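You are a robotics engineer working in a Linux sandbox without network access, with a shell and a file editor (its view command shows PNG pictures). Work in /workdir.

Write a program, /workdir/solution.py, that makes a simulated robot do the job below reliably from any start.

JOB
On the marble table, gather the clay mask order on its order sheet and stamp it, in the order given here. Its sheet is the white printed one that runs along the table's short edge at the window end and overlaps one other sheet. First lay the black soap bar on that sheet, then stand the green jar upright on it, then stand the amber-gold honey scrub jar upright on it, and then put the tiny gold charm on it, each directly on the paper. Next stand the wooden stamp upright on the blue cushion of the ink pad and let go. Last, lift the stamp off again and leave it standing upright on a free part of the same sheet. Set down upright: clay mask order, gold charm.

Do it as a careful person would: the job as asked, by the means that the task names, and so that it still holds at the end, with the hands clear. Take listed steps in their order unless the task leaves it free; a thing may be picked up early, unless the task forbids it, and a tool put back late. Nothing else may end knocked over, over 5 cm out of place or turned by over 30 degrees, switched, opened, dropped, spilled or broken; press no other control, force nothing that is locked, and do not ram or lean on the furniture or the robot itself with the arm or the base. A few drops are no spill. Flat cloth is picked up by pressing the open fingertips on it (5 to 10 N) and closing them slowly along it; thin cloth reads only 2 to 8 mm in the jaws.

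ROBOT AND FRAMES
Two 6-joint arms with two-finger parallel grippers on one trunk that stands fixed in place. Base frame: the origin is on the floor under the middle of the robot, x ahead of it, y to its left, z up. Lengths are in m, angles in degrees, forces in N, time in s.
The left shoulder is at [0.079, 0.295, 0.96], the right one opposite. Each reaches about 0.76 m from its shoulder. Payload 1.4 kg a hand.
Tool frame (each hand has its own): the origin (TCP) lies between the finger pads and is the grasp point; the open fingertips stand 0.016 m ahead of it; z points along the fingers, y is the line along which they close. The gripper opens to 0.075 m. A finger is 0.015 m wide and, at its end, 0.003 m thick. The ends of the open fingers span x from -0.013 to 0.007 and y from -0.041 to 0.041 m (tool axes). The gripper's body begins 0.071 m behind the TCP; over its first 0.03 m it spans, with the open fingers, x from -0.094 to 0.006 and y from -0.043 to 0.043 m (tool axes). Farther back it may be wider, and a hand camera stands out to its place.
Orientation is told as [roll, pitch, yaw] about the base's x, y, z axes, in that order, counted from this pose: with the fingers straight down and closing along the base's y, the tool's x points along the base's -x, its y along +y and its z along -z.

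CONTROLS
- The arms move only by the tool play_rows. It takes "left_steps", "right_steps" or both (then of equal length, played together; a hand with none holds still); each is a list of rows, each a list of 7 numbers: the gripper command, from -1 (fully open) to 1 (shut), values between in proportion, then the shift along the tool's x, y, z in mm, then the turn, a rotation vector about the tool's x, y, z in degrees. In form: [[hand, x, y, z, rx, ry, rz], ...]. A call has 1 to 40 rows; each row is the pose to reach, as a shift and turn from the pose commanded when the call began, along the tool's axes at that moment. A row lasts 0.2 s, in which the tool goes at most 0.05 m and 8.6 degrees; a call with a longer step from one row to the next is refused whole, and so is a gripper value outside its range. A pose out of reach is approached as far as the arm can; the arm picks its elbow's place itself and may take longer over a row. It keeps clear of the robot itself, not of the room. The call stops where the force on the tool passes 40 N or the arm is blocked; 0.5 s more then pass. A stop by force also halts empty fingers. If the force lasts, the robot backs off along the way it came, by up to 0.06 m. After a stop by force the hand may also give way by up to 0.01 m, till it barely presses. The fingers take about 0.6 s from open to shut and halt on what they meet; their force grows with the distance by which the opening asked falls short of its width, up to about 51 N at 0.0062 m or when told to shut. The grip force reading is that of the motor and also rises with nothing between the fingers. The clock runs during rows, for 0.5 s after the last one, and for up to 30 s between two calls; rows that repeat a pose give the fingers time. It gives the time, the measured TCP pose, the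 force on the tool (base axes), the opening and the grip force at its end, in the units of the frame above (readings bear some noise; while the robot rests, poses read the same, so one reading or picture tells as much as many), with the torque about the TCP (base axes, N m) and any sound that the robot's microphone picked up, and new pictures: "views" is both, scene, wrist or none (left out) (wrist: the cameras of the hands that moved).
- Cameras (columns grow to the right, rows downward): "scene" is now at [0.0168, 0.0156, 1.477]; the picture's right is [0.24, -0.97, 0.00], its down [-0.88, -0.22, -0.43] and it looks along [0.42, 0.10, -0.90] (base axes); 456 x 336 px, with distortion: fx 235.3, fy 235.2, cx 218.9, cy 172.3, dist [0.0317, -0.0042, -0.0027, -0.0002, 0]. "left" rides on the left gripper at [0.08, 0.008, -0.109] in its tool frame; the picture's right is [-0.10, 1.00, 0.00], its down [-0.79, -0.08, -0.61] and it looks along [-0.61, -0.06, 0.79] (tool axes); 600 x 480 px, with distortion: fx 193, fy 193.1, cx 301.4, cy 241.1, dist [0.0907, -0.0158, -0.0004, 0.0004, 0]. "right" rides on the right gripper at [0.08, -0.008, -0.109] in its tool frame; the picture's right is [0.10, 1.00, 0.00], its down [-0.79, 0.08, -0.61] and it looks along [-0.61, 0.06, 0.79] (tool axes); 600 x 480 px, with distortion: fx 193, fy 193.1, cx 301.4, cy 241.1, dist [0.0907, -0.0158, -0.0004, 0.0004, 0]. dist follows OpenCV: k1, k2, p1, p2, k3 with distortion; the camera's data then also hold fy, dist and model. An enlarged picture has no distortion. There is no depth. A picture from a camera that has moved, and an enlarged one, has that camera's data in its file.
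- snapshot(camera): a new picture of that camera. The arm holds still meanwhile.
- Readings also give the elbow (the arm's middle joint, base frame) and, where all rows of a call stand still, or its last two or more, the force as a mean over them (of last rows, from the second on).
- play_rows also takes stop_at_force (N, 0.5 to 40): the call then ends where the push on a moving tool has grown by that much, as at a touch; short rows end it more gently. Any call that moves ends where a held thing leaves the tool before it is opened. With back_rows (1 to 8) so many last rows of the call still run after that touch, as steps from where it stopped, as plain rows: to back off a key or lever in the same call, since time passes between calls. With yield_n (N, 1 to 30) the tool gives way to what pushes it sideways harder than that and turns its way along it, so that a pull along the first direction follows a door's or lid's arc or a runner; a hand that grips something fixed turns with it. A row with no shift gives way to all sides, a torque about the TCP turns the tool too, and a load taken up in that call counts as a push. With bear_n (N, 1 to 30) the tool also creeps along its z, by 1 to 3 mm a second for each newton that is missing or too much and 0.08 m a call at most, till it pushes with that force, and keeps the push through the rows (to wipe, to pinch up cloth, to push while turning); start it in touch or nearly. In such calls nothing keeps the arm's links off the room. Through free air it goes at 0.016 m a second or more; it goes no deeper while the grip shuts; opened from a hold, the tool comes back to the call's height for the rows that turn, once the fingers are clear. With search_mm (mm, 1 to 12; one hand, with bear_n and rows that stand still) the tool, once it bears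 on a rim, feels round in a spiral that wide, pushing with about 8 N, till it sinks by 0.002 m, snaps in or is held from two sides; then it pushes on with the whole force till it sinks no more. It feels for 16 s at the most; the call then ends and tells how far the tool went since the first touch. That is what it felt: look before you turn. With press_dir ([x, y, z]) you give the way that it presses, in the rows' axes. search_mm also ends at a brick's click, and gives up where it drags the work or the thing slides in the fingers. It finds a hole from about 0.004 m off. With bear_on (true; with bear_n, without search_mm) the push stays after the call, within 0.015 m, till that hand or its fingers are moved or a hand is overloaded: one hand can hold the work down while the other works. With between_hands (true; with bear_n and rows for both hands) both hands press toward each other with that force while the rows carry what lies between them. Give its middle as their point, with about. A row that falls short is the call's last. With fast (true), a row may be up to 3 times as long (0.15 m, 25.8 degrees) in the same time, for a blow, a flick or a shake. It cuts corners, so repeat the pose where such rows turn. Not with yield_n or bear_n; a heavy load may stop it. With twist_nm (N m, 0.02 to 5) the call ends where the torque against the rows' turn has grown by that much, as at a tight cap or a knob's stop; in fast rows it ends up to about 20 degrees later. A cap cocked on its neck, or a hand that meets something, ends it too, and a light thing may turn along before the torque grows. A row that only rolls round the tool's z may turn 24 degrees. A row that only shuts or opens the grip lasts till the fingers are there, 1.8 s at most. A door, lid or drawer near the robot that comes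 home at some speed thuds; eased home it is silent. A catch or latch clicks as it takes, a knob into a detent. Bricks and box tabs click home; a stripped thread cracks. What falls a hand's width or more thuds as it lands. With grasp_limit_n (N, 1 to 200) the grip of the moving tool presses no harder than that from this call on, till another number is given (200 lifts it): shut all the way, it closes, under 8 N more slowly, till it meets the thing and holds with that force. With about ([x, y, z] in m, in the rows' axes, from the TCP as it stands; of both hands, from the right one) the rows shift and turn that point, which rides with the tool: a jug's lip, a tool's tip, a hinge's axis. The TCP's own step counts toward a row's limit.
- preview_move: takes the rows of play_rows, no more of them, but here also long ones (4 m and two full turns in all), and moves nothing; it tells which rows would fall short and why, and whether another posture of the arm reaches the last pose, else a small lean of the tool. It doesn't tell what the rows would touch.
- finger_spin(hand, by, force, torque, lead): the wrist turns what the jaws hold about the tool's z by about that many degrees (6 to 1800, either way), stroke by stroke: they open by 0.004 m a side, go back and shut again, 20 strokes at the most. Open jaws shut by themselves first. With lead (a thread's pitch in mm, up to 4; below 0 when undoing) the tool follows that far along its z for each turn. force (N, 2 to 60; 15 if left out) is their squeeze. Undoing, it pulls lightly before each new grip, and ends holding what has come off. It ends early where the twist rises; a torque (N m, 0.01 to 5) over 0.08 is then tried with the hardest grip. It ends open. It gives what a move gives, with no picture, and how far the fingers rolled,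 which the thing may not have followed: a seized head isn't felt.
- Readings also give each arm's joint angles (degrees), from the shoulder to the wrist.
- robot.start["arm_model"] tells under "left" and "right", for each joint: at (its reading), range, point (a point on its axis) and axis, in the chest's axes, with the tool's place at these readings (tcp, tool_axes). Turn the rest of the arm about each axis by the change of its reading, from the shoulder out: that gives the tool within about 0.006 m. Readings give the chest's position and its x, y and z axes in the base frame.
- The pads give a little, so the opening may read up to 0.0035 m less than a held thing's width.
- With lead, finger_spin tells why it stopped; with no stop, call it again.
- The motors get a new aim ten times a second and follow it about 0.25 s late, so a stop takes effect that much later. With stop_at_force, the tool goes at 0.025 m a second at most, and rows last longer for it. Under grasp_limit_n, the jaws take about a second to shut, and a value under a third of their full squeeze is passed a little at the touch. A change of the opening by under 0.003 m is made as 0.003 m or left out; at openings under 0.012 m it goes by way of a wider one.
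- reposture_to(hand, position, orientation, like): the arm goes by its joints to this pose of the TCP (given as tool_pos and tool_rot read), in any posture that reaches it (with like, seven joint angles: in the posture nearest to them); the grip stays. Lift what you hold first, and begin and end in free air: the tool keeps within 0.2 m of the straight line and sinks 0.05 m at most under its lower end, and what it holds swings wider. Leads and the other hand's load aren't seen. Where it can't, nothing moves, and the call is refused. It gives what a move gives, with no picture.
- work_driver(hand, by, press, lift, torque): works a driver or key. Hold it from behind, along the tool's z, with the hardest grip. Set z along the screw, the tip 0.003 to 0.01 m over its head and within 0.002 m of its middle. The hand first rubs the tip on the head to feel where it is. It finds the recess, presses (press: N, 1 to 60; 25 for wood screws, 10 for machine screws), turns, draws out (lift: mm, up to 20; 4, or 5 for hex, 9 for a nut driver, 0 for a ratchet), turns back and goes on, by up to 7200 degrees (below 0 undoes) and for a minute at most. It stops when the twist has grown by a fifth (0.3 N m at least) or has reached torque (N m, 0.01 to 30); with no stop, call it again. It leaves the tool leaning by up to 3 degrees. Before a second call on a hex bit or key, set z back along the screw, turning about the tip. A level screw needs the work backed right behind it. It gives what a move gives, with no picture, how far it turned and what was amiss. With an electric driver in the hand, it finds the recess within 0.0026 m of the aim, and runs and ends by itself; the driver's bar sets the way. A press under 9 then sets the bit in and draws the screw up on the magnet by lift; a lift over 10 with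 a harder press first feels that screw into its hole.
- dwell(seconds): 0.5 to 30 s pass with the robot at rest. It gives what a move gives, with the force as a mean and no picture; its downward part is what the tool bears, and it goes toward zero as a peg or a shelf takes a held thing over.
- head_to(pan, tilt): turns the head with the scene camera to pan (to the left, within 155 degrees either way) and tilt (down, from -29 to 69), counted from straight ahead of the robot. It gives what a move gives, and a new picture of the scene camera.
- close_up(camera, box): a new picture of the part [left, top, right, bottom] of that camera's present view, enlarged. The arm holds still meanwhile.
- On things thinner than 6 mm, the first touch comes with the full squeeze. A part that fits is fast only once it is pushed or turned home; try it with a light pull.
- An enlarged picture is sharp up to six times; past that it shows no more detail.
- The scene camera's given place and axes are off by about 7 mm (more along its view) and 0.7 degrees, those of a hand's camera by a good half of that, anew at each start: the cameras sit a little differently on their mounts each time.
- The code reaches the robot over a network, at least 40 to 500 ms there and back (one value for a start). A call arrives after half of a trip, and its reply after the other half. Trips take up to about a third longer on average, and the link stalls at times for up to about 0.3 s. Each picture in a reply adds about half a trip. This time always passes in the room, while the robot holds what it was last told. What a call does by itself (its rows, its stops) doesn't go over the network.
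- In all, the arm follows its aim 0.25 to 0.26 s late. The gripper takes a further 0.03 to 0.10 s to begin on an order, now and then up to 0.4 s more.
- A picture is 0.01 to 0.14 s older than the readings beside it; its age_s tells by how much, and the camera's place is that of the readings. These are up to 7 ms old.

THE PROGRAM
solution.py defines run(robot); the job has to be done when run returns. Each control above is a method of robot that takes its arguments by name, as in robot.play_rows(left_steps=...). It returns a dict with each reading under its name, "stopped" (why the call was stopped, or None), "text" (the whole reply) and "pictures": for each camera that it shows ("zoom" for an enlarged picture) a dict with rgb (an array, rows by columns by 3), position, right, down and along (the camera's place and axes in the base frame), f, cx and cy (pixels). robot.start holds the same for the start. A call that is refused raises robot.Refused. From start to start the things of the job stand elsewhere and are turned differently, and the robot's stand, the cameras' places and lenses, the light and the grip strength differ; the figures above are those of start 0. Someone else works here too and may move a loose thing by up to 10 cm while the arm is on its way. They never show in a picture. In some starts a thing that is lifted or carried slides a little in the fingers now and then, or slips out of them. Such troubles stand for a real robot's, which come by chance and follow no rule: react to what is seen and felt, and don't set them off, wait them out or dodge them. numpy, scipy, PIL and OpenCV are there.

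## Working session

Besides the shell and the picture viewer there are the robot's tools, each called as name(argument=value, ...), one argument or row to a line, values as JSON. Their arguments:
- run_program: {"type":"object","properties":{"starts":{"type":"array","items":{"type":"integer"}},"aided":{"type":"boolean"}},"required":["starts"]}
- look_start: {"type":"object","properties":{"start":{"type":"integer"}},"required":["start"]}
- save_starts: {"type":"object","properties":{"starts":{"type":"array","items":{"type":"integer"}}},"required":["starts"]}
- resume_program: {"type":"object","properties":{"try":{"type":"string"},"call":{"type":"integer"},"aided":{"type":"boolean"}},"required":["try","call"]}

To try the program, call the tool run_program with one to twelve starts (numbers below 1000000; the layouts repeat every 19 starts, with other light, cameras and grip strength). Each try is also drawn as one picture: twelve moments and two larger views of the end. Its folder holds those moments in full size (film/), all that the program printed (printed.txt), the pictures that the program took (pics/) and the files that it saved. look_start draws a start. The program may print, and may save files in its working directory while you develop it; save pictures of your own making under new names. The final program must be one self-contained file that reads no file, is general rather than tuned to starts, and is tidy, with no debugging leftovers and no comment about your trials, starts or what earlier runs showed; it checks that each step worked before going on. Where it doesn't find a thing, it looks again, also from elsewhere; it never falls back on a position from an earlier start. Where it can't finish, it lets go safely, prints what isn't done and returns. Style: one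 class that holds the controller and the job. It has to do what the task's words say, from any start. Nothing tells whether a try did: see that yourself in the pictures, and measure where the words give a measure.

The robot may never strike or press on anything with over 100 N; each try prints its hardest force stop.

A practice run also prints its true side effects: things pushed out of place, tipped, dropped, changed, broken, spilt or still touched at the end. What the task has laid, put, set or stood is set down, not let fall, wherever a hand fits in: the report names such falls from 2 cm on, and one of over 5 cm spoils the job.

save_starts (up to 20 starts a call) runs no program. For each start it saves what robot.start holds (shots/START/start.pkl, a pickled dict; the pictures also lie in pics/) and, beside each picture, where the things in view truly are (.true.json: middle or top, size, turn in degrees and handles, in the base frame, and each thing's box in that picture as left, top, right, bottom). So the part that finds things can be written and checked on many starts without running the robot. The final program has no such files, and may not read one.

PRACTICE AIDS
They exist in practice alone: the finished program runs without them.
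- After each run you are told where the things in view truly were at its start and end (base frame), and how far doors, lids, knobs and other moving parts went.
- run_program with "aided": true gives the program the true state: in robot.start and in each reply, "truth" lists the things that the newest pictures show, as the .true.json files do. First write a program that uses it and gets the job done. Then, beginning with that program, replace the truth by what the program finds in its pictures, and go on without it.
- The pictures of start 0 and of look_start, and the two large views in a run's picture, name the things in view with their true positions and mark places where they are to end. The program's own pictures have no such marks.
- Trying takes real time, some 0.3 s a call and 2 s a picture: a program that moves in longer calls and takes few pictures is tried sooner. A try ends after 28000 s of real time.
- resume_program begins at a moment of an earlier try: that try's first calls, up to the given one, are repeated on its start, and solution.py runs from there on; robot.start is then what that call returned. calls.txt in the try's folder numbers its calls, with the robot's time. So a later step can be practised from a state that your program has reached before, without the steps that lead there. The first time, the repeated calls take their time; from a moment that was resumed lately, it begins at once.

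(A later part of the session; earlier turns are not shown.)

```bash
cd /workdir && cat src/10_head.py src/45_hand.py src/50_plan.py
```

```text
"""Gather the clay mask order on its order sheet, ink the stamp and stand it on the sheet.

The head camera maps the table. Each hand camera is matched against that map to learn where
its hand truly is, because the joint readings are off by degrees. Grips and set-down places
are chosen together, so that the hand and its low-hanging camera stay clear of everything.
"""
import itertools
from types import SimpleNamespace as Record

import cv2
import numpy as np
from scipy.spatial import ConvexHull
from scipy.spatial.transform import Rotation

TABLE_Z = 0.76
TABLE_SIZE = (2.2, 1.156, 0.025)
UP = np.array([0.0, 0.0, 1.0])
FINGERS_DOWN = np.diag([-1.0, 1.0, -1.0])


# ---------------------------------------------------------------- geometry

def unit(v):
    return v / np.maximum(np.linalg.norm(v, axis=-1, keepdims=True), 1e-12)


def turn(rotvec):
    return Rotation.from_rotvec(rotvec).as_matrix()


def turn_about(axis, angle):
    """Rotation matrices about the x (0), y (1) or z (2) axis."""
    return turn(np.multiply.outer(angle, np.eye(3)[axis]))


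def turn_between(start, end):
    """Rotation vector, in the base frame, that takes one orientation to another."""
    return Rotation.from_matrix(end @ start.T).as_rotvec()


def yaw_of(rot):
    return np.arctan2(rot[1, 0], rot[0, 0])


def wrap(angle, period=2 * np.pi):
    return (angle + period / 2) % period - period / 2


def grid(*axes):
    return np.stack(np.meshgrid(*axes, indexing="ij"), -1).reshape(-1, len(axes))


def on_table(xy, height=0.0):
    xy = np.asarray(xy, float)[..., :2]
    return np.concatenate([xy, np.full(xy.shape[:-1] + (1,), TABLE_Z + height)], -1)


def to_world(body, points):
    return points @ body.rot.T + body.pos


def to_local(body, points):
    return (points - body.pos) @ body.rot


def carried(motion, body):
    """A copy of a body, taken along by a rigid motion."""
    return Record(**{**vars(body), "pos": to_world(motion, body.pos), "rot": motion.rot @ body.rot})


def motion_between(start, end):
    rot = end.rot @ start.rot.T
    return Record(pos=end.pos - rot @ start.pos, rot=rot)



# ---------------------------------------------------------------- the arms and hands

SHOULDERS = {"left": np.array([0.06, 0.3, 0.96]), "right": np.array([0.06, -0.3, 0.96])}
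# For heading, shoulder, elbow and the three wrist joints: the axis, and the link that follows.
LINKS = ((2, (0.02, 0.0, 0.0)), (1, (0.0, 0.0, 0.264)), (1, (-0.06, 0.0, 0.245)),
         (1, (0.0, 0.0, 0.074)), (0, (0.0, 0.0, 0.0)), (2, (0.044, 0.0, 0.1663)))
STRAIGHT_ELBOW = np.arctan2(0.06, 0.245)
JOINT_RANGES = np.radians([[-140, -85, 34, -86, -86, -116], [140, 115, 170, 86, 86, 116]])
# How far friction leaves each joint behind its command: at half a metre of reach, and per metre more.
FRICTION = np.radians([[0.09, 0.75, 0.5, 0.33, 0.35, 0.28], [0.0, 1.8, 1.0, 0.0, 0.0, 0.0]])
# What the readings miss: six joint offsets, a shift of the whole arm, a turn and a shift of the hand.
ERROR_SPREAD = np.array([0.015, 0.025, 0.025, 0.07, 0.03, 0.04] + [0.008] * 3 + [0.008] * 3 + [0.003] * 3)
ERROR_DRIFT = np.array([0.002, 0.003, 0.003, 0.005, 0.004, 0.004] + [0.001] * 3 + [0.002] * 3 + [0.0005] * 3)
FULL_OPENING = 0.075
FINGERTIP = np.array([0.0065, 0.0017, 0.0141])  # the tip of its silhouette in the tool frame, with y counted from the pad
# Sections of a finger: z, x of its back edge, thickness.
FINGER = ((0.016, -0.007, 0.003), (0.006, -0.014, 0.005), (-0.005, -0.023, 0.008), (-0.017, -0.033, 0.014),
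          (-0.03, -0.046, 0.021), (-0.046, -0.094, 0.027), (-0.062, -0.094, 0.03))


def leaning(heading, tilt, cant=0.0):
    """The tool's orientation with the fingers tilted forward along a heading, and canted sideways."""
    return turn_about(2, heading) @ turn_about(0, cant) @ turn_about(1, -tilt) @ FINGERS_DOWN


def tool_pose(side, joints, errors=np.zeros(15)):
    pos, rot = SHOULDERS[side] + errors[6:9], np.eye(3)
    for k, (axis, link) in enumerate(LINKS):
        rot = rot @ turn_about(axis, joints[..., k] + errors[k])
        pos = pos + rot @ link
    return Record(pos=pos + rot @ errors[12:], rot=rot @ turn(errors[9:12]))


def joints_for(side, pos, rot, errors=np.zeros(15)):
    """Joint readings that bring the tool to poses, or toward them with the elbow just past its range."""
    rot = rot @ turn(-errors[9:12])
    wrist = pos - rot @ (errors[12:] + LINKS[5][1]) - SHOULDERS[side] - errors[6:9]
    heading = np.arctan2(wrist[..., 1], wrist[..., 0])
    local = turn_about(2, -heading) @ rot
    pitch = np.arctan2(local[..., 0, 2], local[..., 2, 2]) % (2 * np.pi)
    out = np.hypot(wrist[..., 0], wrist[..., 1]) - LINKS[0][1][0] - LINKS[3][1][2] * np.sin(pitch)
    up = wrist[..., 2] - LINKS[3][1][2] * np.cos(pitch)
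    upper, lower = np.linalg.norm([LINKS[1][1], LINKS[2][1]], axis=1)
    bend = np.arccos(np.clip((out ** 2 + up ** 2 - upper ** 2 - lower ** 2) / (2 * upper * lower), -1, 1))
    bend = np.maximum(bend, JOINT_RANGES[0, 2] - 0.02 - STRAIGHT_ELBOW + errors[2])
    shoulder = np.arctan2(out, up) - np.arctan2(lower * np.sin(bend), upper + lower * np.cos(bend))
    elbow = bend + STRAIGHT_ELBOW
    return np.stack([heading, shoulder, elbow, pitch - shoulder - elbow, -np.arcsin(np.clip(local[..., 1, 2], -1, 1)),
                     np.arctan2(local[..., 1, 0], local[..., 1, 1])], -1) - errors[:6]


def joint_margin(joints):
    return np.minimum(joints - JOINT_RANGES[0], JOINT_RANGES[1] - joints).min(-1)


def twist_between(start, end):
    return np.concatenate([turn_between(start.rot, end.rot), end.pos - start.pos])


def error_rates(side, joints, errors):
    """How the tool turns and shifts with each of the errors; the first six are also the joints' rates."""
    pose = tool_pose(side, joints, errors)
    return np.transpose([twist_between(pose, tool_pose(side, joints, errors + 1e-5 * step)) / 1e-5
                         for step in np.eye(len(errors))])


def finger_points(opening, side):
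    return np.array([(x, side * (opening / 2 + y), z) for z, back, thickness in FINGER for y in (0.0, thickness)
                     for x in np.linspace(back, 0.0065, 2 + int(-back / 0.025))])


def hand_balls(opening):
    """The hand as balls in the tool frame: x, y, z and radius."""
    palm = grid(np.linspace(-0.094, 0.006, 5), np.linspace(-0.043, 0.043, 5), [-0.071])
    points = np.vstack([finger_points(opening, -1), finger_points(opening, 1), palm])
    camera = [(0.085, y, -0.117, 0.018) for y in (-0.008, 0.008)] + [(x, 0.0, -0.109, 0.008) for x in (0.02, 0.04, 0.06)]
    motors = [(-0.044, 0.0, -0.105, 0.035), (-0.044, 0.0, -0.165, 0.06), (0.03, 0.0, -0.17, 0.03)]
    return np.vstack([np.column_stack([points, np.zeros(len(points))]), camera, motors])


def mask_hand(view, tool, opening):
    """Mark the pixels of a hand camera's view that show the hand itself."""
    for side in (-1, 1):
        finger = finger_points(opening, side)
        for part in (finger[finger[:, 2] > -0.02], finger[finger[:, 2] < -0.01]):
            paint_hull(view.blind, project(view, to_world(tool, part)), 1)
    paint_hull(view.blind, project(view, to_world(tool, grid((-0.094, 0.008), (-0.05, 0.05), (-0.06, -0.112)))), 1)
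    view.blind = cv2.dilate(view.blind, np.ones((7, 7)))


def fingertip_shift(views, mount):
    """Where the TCP is seen in the tool frame, or None: the open fingers are what stays dark in all views."""
    lightness = np.max([view.rgb.mean(-1) for view in views], axis=0)
    camera, zoom, seen = Record(**{**vars(views[0]), **vars(mount)}), 4, []
    tips = np.array([FINGERTIP * [1, side, 1] + [0, side * FULL_OPENING / 2, 0] for side in (-1, 1)])
    for expected in project(camera, tips):
        window = np.dstack(np.meshgrid(*[np.arange(-30, 30, 1 / zoom)] * 2)) + expected
        patch = sample(lightness, window, cv2.INTER_CUBIC)
        dark, light = np.percentile(patch, [2, 60])
        _, labels, stats, _ = cv2.connectedComponentsWithStats((patch < (dark + light) / 2).astype(np.uint8))
        finger = np.bincount(labels[-1], minlength=2)[1:].argmax() + 1
        if light < 1.6 * dark or finger >= len(stats) or stats[finger, cv2.CC_STAT_TOP] == 0:
            return None
        row, below = stats[finger, cv2.CC_STAT_TOP], np.array([1, 4, 8, 12])
        sections = labels[np.minimum(row + zoom * below, len(labels) - 1)] == finger
        if (np.abs(sections.sum(1) / zoom / (3.3 + below) - 1) > 0.3).any():  # not the taper of a finger
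            return None
        seen.append([window[row, sections[0], 0].mean(), window[row, 0, 1] - 0.3])
    shift = np.zeros(3)
    for _ in range(4):
        misfit = (seen - project(camera, tips + shift)).ravel()
        rates = [(project(camera, tips + shift + 1e-5 * axis) - project(camera, tips + shift)).ravel() / 1e-5
                 for axis in np.eye(3)]
        shift += np.linalg.lstsq(np.transpose(rates), misfit, rcond=None)[0]
    return shift if np.abs(misfit).max() < 2.0 and np.linalg.norm(shift) < 0.04 else None


# ---------------------------------------------------------------- choosing grips and places

# anchor: the point of the tool that comes to that height on the thing's axis; floor: least height of the
# fingertips; width: of the thing between the pads; opening: of the fingers on their way down and up;
# tolerance: how far off the hand may be, along x, y and z, when it shuts; tilt_cost: weight of a leaning hand.
JAR_GRIP = dict(anchor=(0, 0, 0.002), floor=0.004, width=0.053, opening=0.075, force=25, tolerance=0.006, tilt_cost=1)
GRIPS = {
    "soap": Record(**{**JAR_GRIP, "width": 0.055, "floor": 0.005}, height=0.012),
    "green jar": Record(**JAR_GRIP, height=0.04),
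    "amber jar": Record(**JAR_GRIP, height=0.044),
    # The charm is a bell, to be taken by its waist: pinched at its flared rim, it shoots out of the fingers.
    "charm": Record(anchor=(0, 0, 0.009), floor=0.0045, width=0.008, opening=0.032, force=6,
                    tolerance=(0.003, 0.003, 0.002), tilt_cost=12, height=0.0),
    "stamp": Record(**{**JAR_GRIP, "width": 0.028, "opening": 0.055}, height=0.057),
}
# How many grips to weigh, and how far one on the soap may be skewed, canted and shifted toward an end.
USUAL_GRIPS = Record(count=2500, spread=0.5, limits=(0.28, 0.14, 0.018))
AWKWARD_GRIPS = Record(count=25000, spread=0.9, limits=(0.35, 0.21, 0.028))
TRUNK = Record(name="trunk", pos=np.zeros(3), rot=np.eye(3), solids=[block(0.3, 0.8, 0.8, 0.95, step=1.0)])
TRAVEL_HEIGHT = 0.11  # of the empty hand's lowest point above the table
FAR = 0.04  # clearances beyond this aren't told apart


def balls_of(thing):
    """Points all over a thing, as balls in its frame."""
    points = np.vstack([part.at for part in thing.solids])
    points = points[np.argsort(-np.linalg.norm(points - points.mean(0), axis=1))]
    points = points[np.unique(points // 0.014, axis=0, return_index=True)[1]]
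    return np.column_stack([points, np.zeros(len(points))])


def placed(balls, pos, rot):
    """Balls at one or many poses."""
    centres = balls[:, :3] @ np.swapaxes(rot, -1, -2) + pos[..., None, :]
    return np.concatenate([centres, np.broadcast_to(balls[:, 3:], centres.shape[:-1] + (1,))], -1).astype(np.float32)


def outside(thing, part, points, upright_faces_only=False):
    """How far points lie outside a part of a thing, at the least."""
    local = to_local(thing, points)
    if part.is_round:
        low, high = part.corners.min(0), part.corners.max(0)
        gaps = np.stack([np.hypot(local[..., 0], local[..., 1]) - high[0],
                         np.maximum(low[2] - local[..., 2], local[..., 2] - high[2])])
        return np.linalg.norm(np.maximum(gaps, 0), axis=0) + np.minimum(gaps.max(0), 0)
    planes = part.planes[np.abs(part.planes[:, 2]) < 0.01] if upright_faces_only else part.planes
    return (local @ planes[:, :3].T + planes[:, 3]).max(-1)


def clearance(balls, things):
    """The least gap between each set of balls and the things."""
    gaps = np.full(balls.shape[:-1], FAR)
    for thing in things:
        corners = to_world(thing, np.vstack([part.corners for part in thing.solids]))
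        low, high = corners.min(0), corners.max(0)
        near = np.ones(gaps.shape, bool)
        for axis in range(3):
            near &= np.abs(balls[..., axis] - (low + high)[axis] / 2) < (high - low)[axis] / 2 + FAR + balls[..., 3]
        close = balls[near]
        for part in thing.solids:
            gaps[near] = np.minimum(gaps[near], outside(thing, part, close[:, :3]) - close[:, 3])
    return gaps.min(-1)


def height_of(balls):
    """Height of the lowest of each set of balls above the table."""
    return (balls[..., 2] - balls[..., 3]).min(-1) - TABLE_Z


def room_on(surface, covers, points):
    """How far each set of points stays inside a surface and away from the flat things that cover it."""
    room = -outside(surface, surface.solids[0], points, True)
    for cover in covers:
        room = np.minimum(room, outside(cover, cover.solids[0], points, True))
    return room.min(-1)


def shortfall(value, least, ample):
    """A cost that is nothing from an ample value on, ten near the least, and prohibitive below that."""
    return np.where(value < least, np.inf, 10 * np.clip((ample - value) / (ample - least), 0, 1) ** 2)


def posture_cost(arm, pos, rot):
    """Joints near their ends, an outstretched elbow and a hand turned far aside all cost."""
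    joints = joints_for(arm.side, pos, rot, arm.errors)
    raised = joints_for(arm.side, pos + TRAVEL_HEIGHT * UP, rot, arm.errors)
    raised[..., 2] = joints[..., 2]
    margin = np.minimum(joint_margin(joints), joint_margin(raised))
    return (0.4 * shortfall(margin, 0.0, 0.15) + 0.2 * shortfall(joints[..., 2], 0.0, 1.2)
            + 0.6 * (joints[..., 5] + arm.errors[5]) ** 2)


def hand_cost(hand, pos, rot, obstacles):
    """The cost of the hand's nearness to things, and of its camera's nearness to the table."""
    balls = placed(hand, pos, rot)
    return (shortfall(clearance(balls, obstacles), 0.004, 0.022)
            + shortfall(height_of(balls[:, hand[:, 3] > 0]), 0.003, 0.018))


def subset(options, keep):
    return Record(**{key: values[keep] for key, values in vars(options).items()})


def cheapest(ways, count):
    """The cheapest few possible ways at each spot."""
    order = np.lexsort([ways.cost, ways.spot])
    rank = np.arange(len(order)) - np.searchsorted(ways.spot[order], ways.spot[order])
    return subset(ways, order[(rank < count) & np.isfinite(ways.cost[order])])


def grips_on(thing, arm, obstacles, choice, random):
    """Tool poses that take a thing, with their costs."""
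    grip, radial, count = GRIPS[thing.name], thing.pos - SHOULDERS[arm.side], choice.count
    tilt = np.radians(random.uniform(-15, 53, count))
    heading = np.arctan2(radial[1], radial[0]) + np.clip(random.normal(0, 0.8, count), -2, 2)
    skew, cant, along = np.zeros((3, count))
    if thing.name == "soap":
        skew, cant, along = (np.clip(random.normal(0, choice.spread, (count, 3)), -1, 1) * choice.limits).T
        heading += wrap(yaw_of(thing.rot) - heading, np.pi) + skew
    rot = leaning(heading, tilt, cant)
    pos = thing.pos + grip.height * UP + along[:, None] * thing.rot[:, 0] - rot @ grip.anchor
    hand = hand_balls(grip.opening)
    pos[:, 2] += np.maximum(grip.floor - height_of(placed(hand[hand[:, 3] == 0], pos, rot)), 0)
    cost = (posture_cost(arm, pos, rot) + grip.tilt_cost * (tilt - 0.2) ** 2
            + (skew / 0.14) ** 2 + (cant / 0.08) ** 2 + (along / 0.014) ** 2)
    grips = subset(Record(pos=pos, rot=rot, yaw=yaw_of(thing.rot) + skew, cost=cost), np.isfinite(cost))
    grips.cost += hand_cost(hand, grips.pos, grips.rot, obstacles)
    return subset(grips, np.isfinite(grips.cost))


def transfers(thing, arm, grips, surface, covers, obstacles, random, count=15000):
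    """Ways to set a thing, taken by one of some grips, down on a surface; the cheapest few at each spot."""
    corners = surface.solids[0].corners
    spots = grid(*[np.arange(-(n // 0.012), n // 0.012 + 1) * 0.012 for n in corners.max(0)[:2]], [corners[:, 2].max()])
    spots = to_world(surface, spots)
    spots = spots[room_on(surface, covers, spots[:, None]) > 0.018]
    odds = np.exp(-(grips.cost - grips.cost.min()) / 2)
    grip, spot = random.choice(len(odds), count, p=odds / odds.sum()), random.integers(len(spots), size=count)
    spin = random.uniform(-1, 1, count) * random.choice([0.5, 2.0], count)
    swing = turn_about(2, spin)
    ways = Record(spot=spot, place=spots[spot], yaw=grips.yaw[grip] + spin, side=np.full(count, arm.side, object),
                  grip_pos=grips.pos[grip], grip_rot=grips.rot[grip], rot=swing @ grips.rot[grip],
                  pos=spots[spot] + np.einsum("nij,nj->ni", swing, grips.pos[grip] - thing.pos))
    ways.cost = (grips.cost[grip] + posture_cost(arm, ways.pos, ways.rot) + 0.3 * spin ** 2
                 + 3 * np.linalg.norm(ways.place - thing.pos, axis=1))
    ways = subset(ways, np.isfinite(ways.cost))
    ways.balls = placed(balls_of(thing), ways.place, turn_about(2, ways.yaw))
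    ways.cost += shortfall(room_on(surface, covers, ways.balls[..., :3]), 0.003, 0.022)
    ways = cheapest(ways, 20)
    hand = hand_balls(GRIPS[thing.name].opening)
    others = [other for other in obstacles if other is not surface]
    ways.cost += hand_cost(hand, ways.pos, ways.rot, obstacles) + shortfall(clearance(ways.balls, others), 0.004, 0.022)
    ways = cheapest(ways, 4)
    ways.balls = np.concatenate([ways.balls, placed(hand, ways.pos, ways.rot),
                                 placed(hand, ways.grip_pos, ways.grip_rot)], axis=1)
    return ways


def set_down_as(name, way):
    thing = thing_at(name, way.place, way.yaw)
    thing.pos = way.place.copy()
    return thing


def best_first_way(names, choices, width=16):
    """Of the ways for each of some steps, the first one of the sequence that crowds its things least."""
    plans = [Record(cost=0.0, things={}, first=None)]
    for name, ways in zip(names, choices):
        gaps, grown = {}, []
        for plan in plans:
            others = [thing for thing in plan.things.values() if thing.name != name]
            for thing in others:
                if id(thing) not in gaps:
                    gaps[id(thing)] = clearance(ways.balls, [thing])
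            gap = np.min([gaps[id(thing)] for thing in others] + [np.full(len(ways.cost), FAR)], axis=0)
            cost = plan.cost + ways.cost + np.minimum(shortfall(gap, 0.004, 0.022), 40)
            for _ in range(6):
                way = subset(ways, cost.argmin())
                grown.append(Record(cost=cost.min(), first=plan.first or way,
                                    things={**plan.things, name: set_down_as(name, way)}))
                cost[np.linalg.norm(ways.place - way.place, axis=1) < 0.02] += 1000
        plans = sorted(grown, key=lambda plan: plan.cost)[:width]
    return plans[0].first
```

```bash
cd /workdir && cat src/40_find.py
```

```text
# ---------------------------------------------------------------- finding things in a top view

SLIDING = np.array([0, 0, 0.1, 0.01, 0.01, 0])
JARS = ("green jar", "amber jar", "cream jar")


def find_table(top):
    """The table, with its origin in the middle of the near short edge."""
    surface = cv2.GaussianBlur((top.colours[..., 0] > -0.45).astype(np.float32), (0, 0), 0.006 / top.cell)
    usable = cv2.erode(1 - top.blind, np.ones((3, 3)), iterations=int(0.02 / top.cell), borderValue=0) > 0
    rise = -np.dstack(np.gradient(surface))
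    rows, columns = np.nonzero(usable & (np.linalg.norm(rise, axis=-1) > 30 * top.cell))
    points, inward = pixel_on_table(top, np.column_stack([columns, rows]))[:, :2], unit(rise[rows, columns])
    bins, width = np.arange(-1.5, 1.5, 0.005), TABLE_SIZE[1]
    options = []
    for yaw in np.radians(np.arange(-80, 80, 0.5)):
        ahead, left = turn_about(2, yaw)[:2, :2].T

        def votes(facing, places):
            return np.convolve(np.histogram(places[inward @ facing > 0.97], bins)[0], [1, 2, 3, 2, 1], "same")

        near = votes(ahead, points @ ahead)
        right_side, left_side = votes(left, points @ left + width / 2), votes(-left, points @ left - width / 2)
        sides = np.max([np.roll(right_side, wider) + np.roll(left_side, -wider) - abs(wider)
                        for wider in range(-5, 6)], axis=0)
        origin = ahead * (bins[near.argmax()] + 0.015) + left * (bins[sides.argmax()] + 0.0025)
        options.append((near.max() + 0.5 * sides.max(), yaw, origin))
    _, yaw, origin = max(options, key=lambda option: option[0])
    return thing_at("table", origin, yaw)


def table_margin(table, points):
    """How far points lie inside the table's edges."""
    local = to_local(table, points)
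    return np.minimum(local[..., 0], TABLE_SIZE[1] / 2 - np.abs(local[..., 1]))


def find_sheet(name, top, table, paper, marble, yaws, depths):
    """The sheet that best covers paper and is fringed by marble, some way in from the table's near edge."""
    cell, options = 0.003, []
    xs, ys = np.arange(depths[0] - 0.2, depths[1] + 0.2, cell), np.arange(-0.7, 0.7, cell)
    places = to_world(table, grid(xs, ys, [0.0])).reshape(len(xs), len(ys), 3)
    paper, marble = (sample(mask.astype(np.float32), project(top, places)) for mask in (paper, marble))
    allowed = ((xs > depths[0]) & (xs < depths[1]))[:, None]
    for yaw in np.radians(yaws):
        inside = np.zeros((135, 135), np.float32)
        paint_hull(inside, (SHAPES[name].solids[0].corners @ turn_about(2, yaw).T)[:, 1::-1] / cell + 67, 1.0)
        fringe = cv2.dilate(inside, np.ones((5, 5))) - inside
        scores = allowed * (cv2.filter2D(paper - 4 * marble, -1, inside / inside.sum())
                            + cv2.filter2D(marble, -1, fringe / fringe.sum()))
        best = np.unravel_index(scores.argmax(), scores.shape)
        options.append((scores[best], places[best], yaw))
    score, place, yaw = max(options, key=lambda option: option[0])
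    return thing_at(name, place, yaw_of(table.rot) + yaw) if score > 0.5 else None


def silhouette(view, things, grow=0):
    mask = np.zeros(view.blind.shape, np.uint8)
    for thing in things:
        for part in thing.solids:
            paint_hull(mask, project(view, to_world(thing, part.corners)), 1)
    return cv2.dilate(mask, np.ones((2 * grow + 1,) * 2, np.uint8))


def find_sheets(top, table):
    """The order sheet, which runs along the near edge, and the sheet that overlaps it."""
    paper, marble = likeness(top, "paper"), likeness(top, "marble")
    paper, marble = paper > np.maximum(marble, 0.5), marble > np.maximum(paper, 0.5)
    order = find_sheet("order sheet", top, table, paper, marble, np.arange(-24, 25, 1.0), (0.1, 0.3))
    if order is None:
        return None
    rest = paper & (silhouette(top, [order]) == 0)
    other = find_sheet("other sheet", top, table, rest, marble, np.arange(60, 121, 1.0), (0.2, 0.5))
    return None if other is None else [order, other]


def find_mat(top, table):
    """The placemat, a landmark for the hand cameras: the largest patch of its colour on the table."""
    size = int(0.012 / top.cell)
    mask = cv2.morphologyEx((likeness(top, "mat") > 0.4).astype(np.uint8), cv2.MORPH_OPEN, np.ones((size, size)))
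    contours = cv2.findContours(mask, cv2.RETR_EXTERNAL, cv2.CHAIN_APPROX_NONE)[0]
    for contour in sorted(contours, key=cv2.contourArea, reverse=True):
        rim = pixel_on_table(top, cv2.approxPolyDP(cv2.convexHull(contour), 1.0, True)[:, 0], 0.002)
        if cv2.contourArea(contour) * top.cell ** 2 > 0.03 and table_margin(table, rim).min() > 0.03:
            middle = on_table(rim.mean(0))
            part = solid(np.vstack([rim - 0.0005 * UP, rim + 0.0005 * UP]) - middle, "mat")
            mat = Record(name="placemat", solids=[part], pos=middle, rot=np.eye(3))
            line = outline(top, [mat], 2.0)
            offsets, seen = edge_offsets(top, line, 4)
            pixels, normals = (line.pixels + offsets[:, None] * line.normals)[seen], line.normals[seen]
            part.at = to_local(mat, pixel_on_table(top, pixels, 0.002))
            outward = unit(pixel_on_table(top, pixels + normals) - pixel_on_table(top, pixels))
            part.along, part.faces = np.cross(outward, UP), (UP + 0.001 * outward, 0.001 * outward - UP)
            return mat
    return None


def match_paints(top, thing, taken, shift):
    """Slide a thing by up to some pixels to where the picture best shows its paints; gives the score."""
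    parts = sorted(thing.solids, key=lambda part: -np.linalg.norm(to_world(thing, part.centre) - top.pos))
    hulls = [project(top, to_world(thing, part.corners)) for part in parts]
    low = np.floor(np.vstack(hulls).min(0)).astype(int) - 6
    size = np.ceil(np.vstack(hulls).max(0)).astype(int) + 7 - low
    paints = ["plain"] + sorted({part.paint for part in parts if part.paint in PAINTS})
    labels = np.full(size[::-1], 255, np.uint8)
    for part, hull in zip(parts, hulls):
        paint_hull(labels, hull - low, paints.index(part.paint) if part.paint in PAINTS else 254)
    near, far = (cv2.dilate((labels != 255).astype(np.uint8), np.ones((n, n))) for n in (5, 11))
    labels[far > near] = 0
    window = np.dstack(np.meshgrid(*[np.arange(a - shift, a + n + shift) for a, n in zip(low, size)]))
    scores, count = 1.0, 0
    for k, paint in enumerate(paints):
        stencil = (labels == k).astype(np.float32)
        if stencil.sum() > 8:
            seen = sample(likeness(top, paint).astype(np.float32), window, cv2.INTER_NEAREST)
            if paint == "plain":
                seen = np.maximum(seen, 0.7 * sample(taken, window, cv2.INTER_NEAREST), dtype=np.float32)
            scores = scores * np.maximum(cv2.matchTemplate(seen, stencil, cv2.TM_CCORR) / stencil.sum(), 0)
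            count += 1
    row, column = np.unravel_index(scores.argmax(), scores.shape)
    pixel = project(top, thing.pos)
    thing.pos = thing.pos + pixel_on_table(top, pixel + [column - shift, row - shift]) - pixel_on_table(top, pixel)
    return scores[row, column] ** (1 / count)


def find_thing(name, top, table, others, expected=None):
    """A thing standing on the table, where it is expected or else away from the other things, or None."""
    shape, small = SHAPES[name], name == "charm"
    taken = silhouette(top, others, 1)
    hints = cv2.GaussianBlur((likeness(top, shape.key) * (1 - taken)).astype(np.float32), (0, 0),
                             (0.002 if small else 0.005) / top.cell)
    if small:
        hints *= cv2.blur(likeness(top, "plain").astype(np.float32), (int(0.035 / top.cell),) * 2) > 0.5
    rows, columns = np.nonzero((hints > 0.25) & (hints == cv2.dilate(hints, np.ones((int(0.04 / top.cell),) * 2))))
    seeds = pixel_on_table(top, np.column_stack([columns, rows]), shape.key_height)
    usable = (table_margin(table, seeds) > 0.003) & (np.linalg.norm(seeds[:, :2], axis=1) < 1.0)
    options = []
    for seed in seeds[usable][np.argsort(-hints[rows, columns][usable])[:12]]:
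        for yaw in np.arange(0, max(shape.period, 0.1), np.radians(10)):
            thing = thing_at(name, seed, yaw)
            thing.score = match_paints(top, thing, taken, int((0.006 if small else 0.04) / top.cell))
            free = not sample(taken, project(top, thing.pos + shape.key_height * UP)[None, None], cv2.INTER_NEAREST)
            if free and table_margin(table, thing.pos) > 0:
                options.append(thing)
    if expected is not None:
        thing = Record(**vars(expected))
        thing.score = 1.3 * match_paints(top, thing, taken, int(0.005 / top.cell))
        options.append(thing)
    for thing in sorted(options, key=lambda thing: -thing.score):
        rivals = [thing_at(other, thing.pos) for other in JARS if name in JARS and other != name]
        if thing.score > max([0.45] + [match_paints(top, rival, taken, int(0.005 / top.cell)) for rival in rivals]):
            return thing
    return None


def find_clutter(top, table, known):
    """Boxes around whatever else is on the table and doesn't look like marble or paper."""
    cells = np.dstack(np.meshgrid(*[np.arange(n) for n in top.blind.shape[::-1]]))
    places = pixel_on_table(top, cells)
    odd = (top.colours[..., 1] < -0.3) | (top.colours[..., 1] > 0.6) | (top.colours[..., 0] < -0.8)
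    odd &= (table_margin(table, places) > 0.012) & (np.linalg.norm(places[..., :2], axis=-1) < 1.05)
    odd &= (top.blind == 0) & (silhouette(top, known, int(0.01 / top.cell)) == 0)
    odd = cv2.morphologyEx(odd.astype(np.uint8), cv2.MORPH_OPEN, np.ones((int(0.012 / top.cell),) * 2))
    clutter = []
    for contour in cv2.findContours(odd, cv2.RETR_EXTERNAL, cv2.CHAIN_APPROX_NONE)[0]:
        rim = pixel_on_table(top, contour[:, 0])
        middle = on_table(rim.mean(0))
        clutter.append(Record(name="clutter", pos=middle, rot=np.eye(3),
                              solids=[solid(np.vstack([rim, rim + 0.05 * UP]) - middle, step=1.0)]))
    return clutter
```

```bash
cd /workdir && sed -n 225,262p src/60_job.py; cat src/30_vision.py src/20_shapes.py
```

```text
                self.mat = find_mat(top, self.table)
                return top
        raise RuntimeError("the table with the order sheet is not to be seen")

    def map_things(self, top):
        """Find the things and whatever else is in the way."""
        self.last_seen.update(self.things)
        self.things = {}
        for name in THINGS:
            thing = find_thing(name, top, self.table, list(self.things.values()), self.last_seen.get(name))
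            if thing is not None:
                self.things[name] = thing
        things = list(self.things.values())
        fit = fit_edges(top, self.flat_things() + things, [freedom(thing, SLIDING) for thing in self.sheets + things])
        for thing in things:
            thing.support = fit.support[thing.name]
        if fit.support["order sheet"] < 0.35:
            self.sheets = find_sheets(top, self.table) or self.sheets
            fit_edges(top, self.flat_things() + things, [freedom(sheet, SLIDING) for sheet in self.sheets])
        self.clutter = find_clutter(top, self.table, [TRUNK] + things + self.flat_things()[3:])
        self.note("map", None, fit, None)

    def look(self, arm, view=None):
        """Learn where a hand truly is by matching the map to its camera's picture."""
        view = view or self.hand_picture(arm)
        drift = np.diag(ERROR_DRIFT ** 2) * min(np.abs(view.joints - arm.seen_at).sum() + 0.1, 1.5)
        arm.seen_at, tool = view.joints, tool_pose(arm.side, view.joints, arm.errors)
        view.pos, view.rot = to_world(tool, arm.mount.pos), tool.rot @ arm.mount.rot
        mask_hand(view, tool, self.reading[f"{arm.side}_opening"])
        if arm.held:
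            view.blind |= silhouette(view, [carried(tool, arm.held)], 8)
        rates = error_rates(arm.side, view.joints, arm.errors)
        fit = self.match(view, tool, rates, arm.doubt + drift)
        if fit.share < 0.72:
            wider = self.match(view, tool, rates, arm.doubt + np.diag((4 * ERROR_DRIFT) ** 2))
            fit = wider if wider.share > fit.share + 0.03 else fit
        if fit.matched:
            arm.errors, arm.doubt = arm.errors + fit.correction, fit.doubt

# ---------------------------------------------------------------- pictures

def view_of(picture):
    """A picture with its camera as a body whose x, y, z are right, down and along."""
    rgb = np.asarray(picture["rgb"], np.float32)
    axes = np.array([picture["right"], picture["down"], picture["along"]], float).T
    return Record(rgb=rgb, pos=np.array(picture["position"], float), rot=Rotation.from_matrix(axes).as_matrix(),
                  focal=np.array([picture["f"], picture.get("fy", picture["f"])]),
                  centre=np.array([picture["cx"], picture["cy"]]), dist=picture.get("dist", np.zeros(5)),
                  blind=np.zeros(rgb.shape[:2], np.uint8))


def project(view, points):
    """Pixels of points; those behind or far beside the camera land outside the picture."""
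    local = to_local(view, points)
    xy = local[..., :2] / np.maximum(local[..., 2:], 1e-6)
    r2 = (xy ** 2).sum(-1, keepdims=True)
    k1, k2, p1, p2 = view.dist[:4]
    near = np.minimum(r2, 4.0)
    skew = np.array([p2, p1]) * near + 2 * xy * np.clip(xy @ [p2, p1], -0.1, 0.1)[..., None]
    return np.clip((xy * (1 + k1 * near + k2 * near ** 2) + skew) * view.focal + view.centre, -1e4, 1e4)


def pixel_on_table(view, pixels, height=0.0):
    """Where pixels of an undistorted view meet a level above the table."""
    xy = (np.asarray(pixels, float) - view.centre) / view.focal
    rays = np.concatenate([xy, np.ones(xy.shape[:-1] + (1,))], -1) @ view.rot.T
    return view.pos + rays * (TABLE_Z + height - view.pos[2]) / rays[..., 2:]


def sample(image, pixels, mode=cv2.INTER_LINEAR, outside=0.0):
    """Image values at a two-dimensional array of pixels."""
    return cv2.remap(image, pixels.astype(np.float32), None, mode,
                     borderMode=cv2.BORDER_CONSTANT, borderValue=(outside,) * 3)


def is_blind(view, pixels):
    return sample(view.blind, pixels[None], cv2.INTER_NEAREST, 1)[0] > 0


def in_glare(view, pixels):
    """Whether the picture is burnt out beside each pixel, which hides or shifts the faint edge of paper."""
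    return sample(view.rgb, pixels + grid((-3, 0, 3), (-3, 0, 3))[:, None]).min(-1).max(0) > 250


def paint_hull(image, pixels, value):
    cv2.fillConvexPoly(image, cv2.convexHull(np.round(pixels * 8).astype(np.int32)), value, shift=3)


def matched_exposure(colours, reference, usable):
    """Colours regraded so that their levels are those of the same pixels in a reference."""
    lightness = reference.mean(1)
    light = usable & (lightness >= 0.8 * np.percentile(lightness[usable], 90))
    ours, theirs = (np.median(pixels[light][::7], axis=0) for pixels in (colours, reference))
    return colours * theirs / np.maximum(ours, 1.0)


def top_view(views, cell, x_range=(0.16, 1.2), y_range=(-0.7, 0.76)):
    """Pictures taken from one place, stitched as a camera there would see them looking straight down."""
    eye = views[0].pos
    shape = (int(np.ptp(x_range) / cell), int(np.ptp(y_range) / cell))
    top = Record(pos=eye.copy(), rot=np.array([[0.0, -1, 0], [-1, 0, 0], [0, 0, -1]]), dist=np.zeros(5),
                 focal=np.full(2, (eye[2] - TABLE_Z) / cell), cell=cell,
                 centre=np.array([y_range[1] - eye[1], x_range[1] - eye[0]]) / cell,
                 rgb=np.zeros(shape + (3,), np.float32), blind=np.ones(shape, np.uint8))
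    points = pixel_on_table(top, np.dstack(np.meshgrid(np.arange(shape[1]), np.arange(shape[0]))))
    for view in sorted(views, key=lambda v: v.focal[0]):
        pixels = project(view, points)
        inside = ((pixels > 2) & (pixels < np.array(view.blind.shape[::-1]) - 3)).all(-1)
        colours = np.clip(sample(view.rgb, pixels, cv2.INTER_CUBIC)[inside], 0, 255)
        if not top.blind[inside].all():
            colours = matched_exposure(colours, top.rgb[inside], top.blind[inside] == 0)
        top.rgb[inside] = colours
        top.blind[inside] = sample(view.blind, pixels, cv2.INTER_NEAREST)[inside]
    return top


def read_colours(view, bare=True):
    """Express a top view's colours relative to the marble, which is most of its bare, light area.

    Where the picture is burnt out, the lost channels are put back: as paper if all are lost, else as marble.
    """
    lightness, bare, burnt = view.rgb.mean(-1), bare & (view.blind == 0), view.rgb > 246
    light = bare & (lightness > 0.75 * np.percentile(lightness[bare], 90))
    sound = light & ~burnt.any(-1)
    hue = np.median(view.rgb[sound if sound.sum() > 0.03 * light.sum() else light], axis=0)
    marble = hue / hue[2] * np.median(view.rgb[light, 2])
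    rgb = np.where(burnt, np.maximum(view.rgb, hue / hue[2] * view.rgb[..., 2:]), view.rgb)
    logs = np.log((rgb + 8) / (marble + 8))
    view.colours = np.dstack([logs.mean(-1), logs[..., 2] - logs[..., 0], logs[..., 1] - logs[..., 0]])
    view.colours[burnt.all(-1)] = PAINTS["paper"][0]
    view.likeness = {}


def likeness(view, paint):
    """How much each pixel looks like a paint, from 0 to 1."""
    if paint not in view.likeness:
        shades = np.array(PAINTS[paint], np.float32).reshape(-1, 2, 3)
        misfit = np.min([(((view.colours - mean) / spread) ** 2).sum(-1) for mean, spread in shades], axis=0)
        view.likeness[paint] = (view.blind == 0) / (1 + (misfit / 3) ** 3)
    return view.likeness[paint]


# ---------------------------------------------------------------- matching outlines to pictures

def hidden_by(part, eye, points):
    """Whether a solid lies between the eye and each point, all in the solid's frame."""
    hidden = np.zeros(len(points), bool)
    rays = points - eye
    length = np.linalg.norm(rays, axis=1)
    close = np.linalg.norm(np.cross(rays, part.centre - eye), axis=1) < part.radius * length
    slope = rays[close] @ part.planes[:, :3].T
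    crossing = -(part.planes[:, :3] @ eye + part.planes[:, 3]) / np.where(np.abs(slope) < 1e-12, 1e-12, slope)
    enter = np.where(slope < 0, crossing, 0.0).max(1, initial=0.0)
    leave = np.where(slope >= 0, crossing, 1.0).min(1, initial=1.0)
    hidden[close] = (leave - enter) * length[close] > 0.0002
    return hidden


def outline(view, things, spacing=4.0):
    """The things' visible silhouettes: points, pixels, outward directions and expected contrasts."""
    found, parts = [], [(k, part) for k, thing in enumerate(things) for part in thing.solids]
    for number, (k, part) in enumerate(parts):
        rays = to_local(things[k], view.pos) - part.at
        rim = np.flatnonzero(np.prod([(rays * face).sum(1) for face in part.faces], axis=0) < 0)
        points = to_world(things[k], part.at[rim])
        pixels = project(view, points)
        if len(rim) == 0 or part.paint == "open":
            continue
        keep = np.flatnonzero(~is_blind(view, pixels))
        keep = keep[np.unique((pixels[keep] // spacing) @ [1, 1e4], return_index=True)[1]]
        rim = rim[keep]
        across = np.cross(part.along[rim], rays[rim])
        across *= np.sign((across * (part.faces[0][rim] + part.faces[1][rim])).sum(1))[:, None]
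        found.append(np.column_stack([points[keep], part.along[rim] @ things[k].rot.T, unit(across) @ things[k].rot.T,
                                      np.tile([*CONTRASTS.get(part.paint, (0, 0, 0)), k, number], (len(rim), 1))]))
    rows = np.vstack(found + [np.zeros((0, 14))])
    for number, (k, part) in enumerate(parts):
        covered = hidden_by(part, to_local(things[k], view.pos), to_local(things[k], rows[:, :3]))
        rows = rows[~covered | (rows[:, 13] == number)]
    points = rows[:, :3]
    pixels = project(view, points)
    slopes = np.stack([(project(view, points + 1e-5 * axis) - pixels) / 1e-5 for axis in np.eye(3)], -1)
    along = unit(np.einsum("nij,nj->ni", slopes, rows[:, 3:6]))
    normals = along[:, ::-1] * [1, -1]
    normals *= np.sign(np.einsum("ni,nij,nj->n", normals, slopes, rows[:, 6:9]))[:, None]
    return Record(points=points, pixels=pixels, normals=normals, slopes=slopes, contrasts=rows[:, 9:12],
                  owners=rows[:, 12].astype(int))


def tones(view):
    """Brightness, redness and blueness, in which edges are sought."""
    if not hasattr(view, "tones"):
        mix = np.array([[0.33, 0.34, 0.33], [1.0, -1.0, 0.0], [-0.7, -0.7, 1.4]], np.float32)
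        view.tones = cv2.GaussianBlur(view.rgb @ mix.T, (0, 0), 0.7)
    return view.tones


def edge_strength(inward_change, contrasts):
    """Strength of colour changes (..., point, tone); signed where the contrast is known."""
    return np.where(contrasts.any(1), np.maximum((inward_change * contrasts).sum(-1), 0),
                    np.linalg.norm(inward_change, axis=-1))


def edge_offsets(view, line, reach):
    """For each outline point, the offset of the nearest clear edge and whether there is one."""
    steps = np.arange(-reach - 2, reach + 2.1, 0.5)
    pixels = line.pixels + steps[:, None, None] * line.normals
    profile = sum(sample(tones(view), pixels + side * line.normals[:, ::-1] * [1, -1]) for side in (-1.5, 0, 1.5)) / 3
    strength = edge_strength(profile[:-4] - profile[4:], line.contrasts)
    before, here, after = strength[:-2], strength[1:-1], strength[2:]
    steps = steps[3:-3]
    merit = ((here >= before) & (here > after) & (here > 5)) * here / (here + 25)
    merit = merit * np.exp(-(steps[:, None] / reach) ** 2)
    best = merit.argmax(0), np.arange(len(line.pixels))
    bend = np.minimum(before[best] - 2 * here[best] + after[best], -1e-6)
    seen = (merit[best] > 0) & ~sample(view.blind, pixels, cv2.INTER_NEAREST, 1).any(0)
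    return steps[best[0]] + np.clip(0.25 * (before[best] - after[best]) / bend, -0.5, 0.5), seen


def freedom(body, spread, pivot=None):
    """Leave for a body to move. spread: deviations of its turn and shift, or a root of their covariance."""
    root = np.diag(spread)[:, np.flatnonzero(spread)] if np.ndim(spread) == 1 else spread
    return Record(body=body, root=root, pivot=(body.pos if pivot is None else pivot).copy(),
                  pos=body.pos.copy(), rot=body.rot.copy(), amount=np.zeros(root.shape[1]))


def move_bodies(freedoms, amounts):
    for free in freedoms:
        free.amount, amounts = amounts[:len(free.amount)], amounts[len(free.amount):]
        twist = free.root @ free.amount
        spin = turn(twist[:3])
        free.body.pos, free.body.rot = free.pivot + twist[3:] + spin @ (free.pos - free.pivot), spin @ free.rot


def pixel_rates(view, things, line, freedoms):
    """How the outline's pixels move with each of the freedoms: (point, 2, freedom)."""
    columns = []
    for free in freedoms:
        lever = line.points - free.pivot - (free.root @ free.amount)[3:]
        rates = np.concatenate([np.cross(lever[:, None], line.slopes), line.slopes], -1) @ free.root
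        moved = -1.0 if free.body is view else np.array([t is free.body for t in things])[line.owners, None, None]
        columns.append(rates * moved)
    return np.concatenate(columns, -1)


def search_edges(view, things, freedoms, blurs):
    """Coarse match: draw many poses, keep those whose outlines fall on blurred edges, and narrow down."""
    random = np.random.default_rng(0)
    mean = np.concatenate([free.amount for free in freedoms])
    root = 1.2 * np.eye(len(mean))
    for blur in blurs:
        line = outline(view, things, max(5.0, 1.2 * blur))
        if len(line.points) < 10:
            return
        smooth = cv2.GaussianBlur(tones(view), (0, 0), blur)
        slopes = [cv2.Sobel(smooth, -1, *order, scale=blur * 2.5 / 8) * (view.blind == 0)[..., None].astype(np.float32)
                  for order in ((1, 0), (0, 1))]
        steps = random.standard_normal((1200, len(mean))) @ root.T
        pixels = line.pixels + np.einsum("nik,mk->mni", pixel_rates(view, things, line, freedoms), steps)
        inward = -sum(sample(slope, pixels) * line.normals[:, k, None].astype(np.float32) for k, slope in enumerate(slopes))
        strength = edge_strength(inward, line.contrasts.astype(np.float32))
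        merit = 300 * (strength / (strength + 30)).mean(1) - ((mean + steps) ** 2).sum(1) / 2
        best = steps[np.argsort(-merit)[:60]]
        mean = mean + best.mean(0)
        root = np.linalg.cholesky(1.3 * np.atleast_2d(np.cov(best.T)) + 0.05 * root @ root.T)
        move_bodies(freedoms, mean)


def fit_edges(view, things, freedoms, reaches=(6, 4, 3, 3)):
    """Fine match by least squares. Gives the share of each outline that lies on an edge, and the covariance."""
    amounts = np.concatenate([free.amount for free in freedoms])
    fit = Record(support={thing.name: 0.0 for thing in things}, points={thing.name: 0 for thing in things},
                 share=0.0, covariance=np.eye(len(amounts)))
    for reach in reaches:
        line = outline(view, things)
        if len(line.points) < 4:
            return fit
        offsets, seen = edge_offsets(view, line, reach)
        rates = np.einsum("ni,nik->nk", line.normals, pixel_rates(view, things, line, freedoms))
        scale = np.linalg.norm(np.einsum("ni,nij->nj", line.normals, line.slopes), axis=1)
        noise = np.hypot(0.4, 0.0004 * scale)
        step = np.zeros(len(amounts))
        for slack in (reach / 2, reach / 4, reach / 6):
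            weights = seen / (1 + ((offsets - rates @ step) / np.hypot(noise, slack)) ** 2) ** 2 / (3 * noise) ** 2
            fit.covariance = np.linalg.inv(rates.T * weights @ rates + np.eye(len(amounts)))
            step = fit.covariance @ (rates.T * weights @ offsets - amounts)
        amounts = amounts + step
        move_bodies(freedoms, amounts)
    close = seen & (np.abs(offsets - rates @ step) < 0.5 + 2 * noise)
    counted = close | ~((line.contrasts == CONTRASTS["paper"]).all(1) & in_glare(view, line.pixels))
    fit.share = close.sum() / max(counted.sum(), 1)
    for k, thing in enumerate(things):
        fit.points[thing.name] = int(counted[line.owners == k].sum())
        fit.support[thing.name] = close[line.owners == k].sum() / max(fit.points[thing.name], 1)
    return fit


# ---------------------------------------------------------------- shapes of the things

# Colours as logs of ratios to the marble: (brightness, blue over red, green over red), and their spread.
# The lids have a second shade, for when they mirror something dark.
PAINTS = {
    "marble": ((-0.05, 0.0, 0.0), (0.25, 0.09, 0.06)),
    "paper": ((0.12, 0.24, 0.07), (0.25, 0.09, 0.06)),
    "plain": ((0.0, 0.1, 0.03), (0.3, 0.22, 0.1)),
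    "mat": ((-0.5, 0.0, -0.03), (0.2, 0.12, 0.06)),
    "black": ((-1.25, 0.08, 0.0), (0.4, 0.2, 0.1)),
    "band": ((0.05, 0.09, 0.05), (0.3, 0.15, 0.1)),
    "lid": ((-0.7, -0.5, -0.11), (0.4, 0.17, 0.08), (-2.0, -0.45, -0.2), (0.5, 0.3, 0.25)),
    "green": ((-0.3, 0.16, 0.22), (0.35, 0.2, 0.1)),
    "amber": ((-0.6, -0.95, -0.2), (0.35, 0.27, 0.12)),
    "label": ((-0.1, 0.22, 0.07), (0.35, 0.18, 0.08)),
    "gold": ((-0.4, -0.62, -0.14), (0.35, 0.27, 0.1)),
    "wood": ((-0.4, -0.48, -0.19), (0.3, 0.17, 0.08)),
    "blue": ((-0.6, 1.14, 0.49), (0.4, 0.35, 0.2)),
}
# Which way brightness, redness and blueness change on entering a paint from its surroundings.
CONTRASTS = {
    "paper": (0.25, 0.0, 0.97), "mat": (-1.0, 0.0, 0.0), "black": (-1.0, 0.0, 0.0),
    "gold": (-0.4, 0.2, -0.9), "wood": (-0.4, 0.3, -0.85), "blue": (0.0, -0.3, 0.95),
}


def solid(points, paint=None, step=0.002, is_round=False):
    """A convex solid, with points along its edges and the two face normals at each."""
    hull = ConvexHull(points)
    normals = hull.equations[:, :3]
    edges = []
    for face, (corners, neighbours) in enumerate(zip(hull.simplices, hull.neighbors)):
        for k, other in enumerate(neighbours):
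            if other > face and normals[face] @ normals[other] < 0.99999:
                a, b = hull.points[np.delete(corners, k)]
                count = int(np.linalg.norm(b - a) / step) + 1
                edges += [(a + (b - a) * (i + 0.5) / count, unit(b - a), normals[face], normals[other])
                          for i in range(count)]
    at, along, one, two = np.array(edges).transpose(1, 0, 2)
    corners = hull.points[hull.vertices]
    centre = corners.mean(0)
    return Record(corners=corners, planes=np.unique(hull.equations.round(6), axis=0), centre=centre,
                  radius=np.linalg.norm(corners - centre, axis=1).max(), paint=paint, is_round=is_round,
                  at=at, along=along, faces=(one, two))


def block(length, width, bottom, top, paint=None, x=0.0, y=0.0, bevel=0.0, step=0.002):
    half = np.array([length, width, top - bottom]) / 2
    signs = grid(*[(-1, 1)] * 3)
    corners = np.vstack([signs * (half - bevel * (1 - axis)) for axis in np.eye(3)])
    return solid(corners + [x, y, (top + bottom) / 2], paint, step)


def lathed(profile, paint=None, sides=28, step=0.002):
    """A solid of revolution from (radius, height) pairs."""
    angles = np.arange(sides) * 2 * np.pi / sides
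    return solid(np.array([(r * np.cos(a), r * np.sin(a), z) for r, z in profile for a in angles]), paint, step, True)


def jar_shape(height, paint):
    return Record(period=0.0, key="lid", key_height=height, solids=[
        lathed([(0.023, 0.0), (0.0243, 0.002), (0.0243, height - 0.013)], paint),
        lathed([(0.0265, height - 0.014), (0.0265, height - 0.0008)]),
        lathed([(0.026, height - 0.0007), (0.026, height - 0.0003)], "lid")])


def sheet_shape(level):
    return Record(solids=[block(0.21, 0.297, level, level + 0.0002, "paper")])


# period: the turn after which a thing looks the same (0 if round); key: the paint that gives it away.
SHAPES = {
    "table": Record(solids=[block(*TABLE_SIZE[:2], -TABLE_SIZE[2], 0.0, x=TABLE_SIZE[0] / 2, step=0.004)]),
    "order sheet": sheet_shape(0.0001),
    "other sheet": sheet_shape(0.0007),
    "soap": Record(period=np.pi, key="black", key_height=0.02, solids=[
        block(0.08, 0.055, 0.0, 0.024, "black", bevel=0.002),
        block(0.034, 0.0556, 0.0003, 0.0243, "band", bevel=0.002)]),
    "green jar": jar_shape(0.052, "green"),
    "amber jar": jar_shape(0.056, "amber"),
    "cream jar": jar_shape(0.054, "label"),
    "charm": Record(period=0.0, key="gold", key_height=0.005, solids=[
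        lathed([(0.0055, 0.0), (0.0053, 0.0015), (0.0037, 0.005)], "gold", 16, 0.001),
        lathed([(0.0038, 0.004), (0.0032, 0.0102), (0.0018, 0.012)], "gold", 16, 0.001),
        lathed([(0.003, 0.0125), (0.003, 0.019)], "open", 8)]),
    "stamp": Record(period=np.pi, key="wood", key_height=0.03, solids=[
        block(0.062, 0.029, 0.003, 0.021, "wood", bevel=0.0015),
        block(0.058, 0.025, 0.0, 0.003, "open"),
        lathed([(0.0075, 0.019), (0.0066, 0.042)], "wood", 16),
        lathed([(0.0066, 0.039), (0.0115, 0.053), (0.0142, 0.063), (0.012, 0.074), (0.004, 0.077)], "wood", 20)]),
    "ink pad": Record(period=2 * np.pi, key="blue", key_height=0.014, solids=[
        block(0.1, 0.062, 0.01, 0.014, "blue"),
        block(0.11, 0.072, 0.0, 0.007, "black", y=0.072),
        *[block(0.11, 0.003, 0.0, 0.016, "black", y=y) for y in (-0.0345, 0.0345)],
        *[block(0.003, 0.072, 0.0, 0.016, "black", x=x) for x in (-0.0535, 0.0535)]]),
}


def thing_at(name, xy, yaw=0.0):
    return Record(name=name, solids=SHAPES[name].solids, pos=on_table(xy), rot=turn_about(2, yaw))
```

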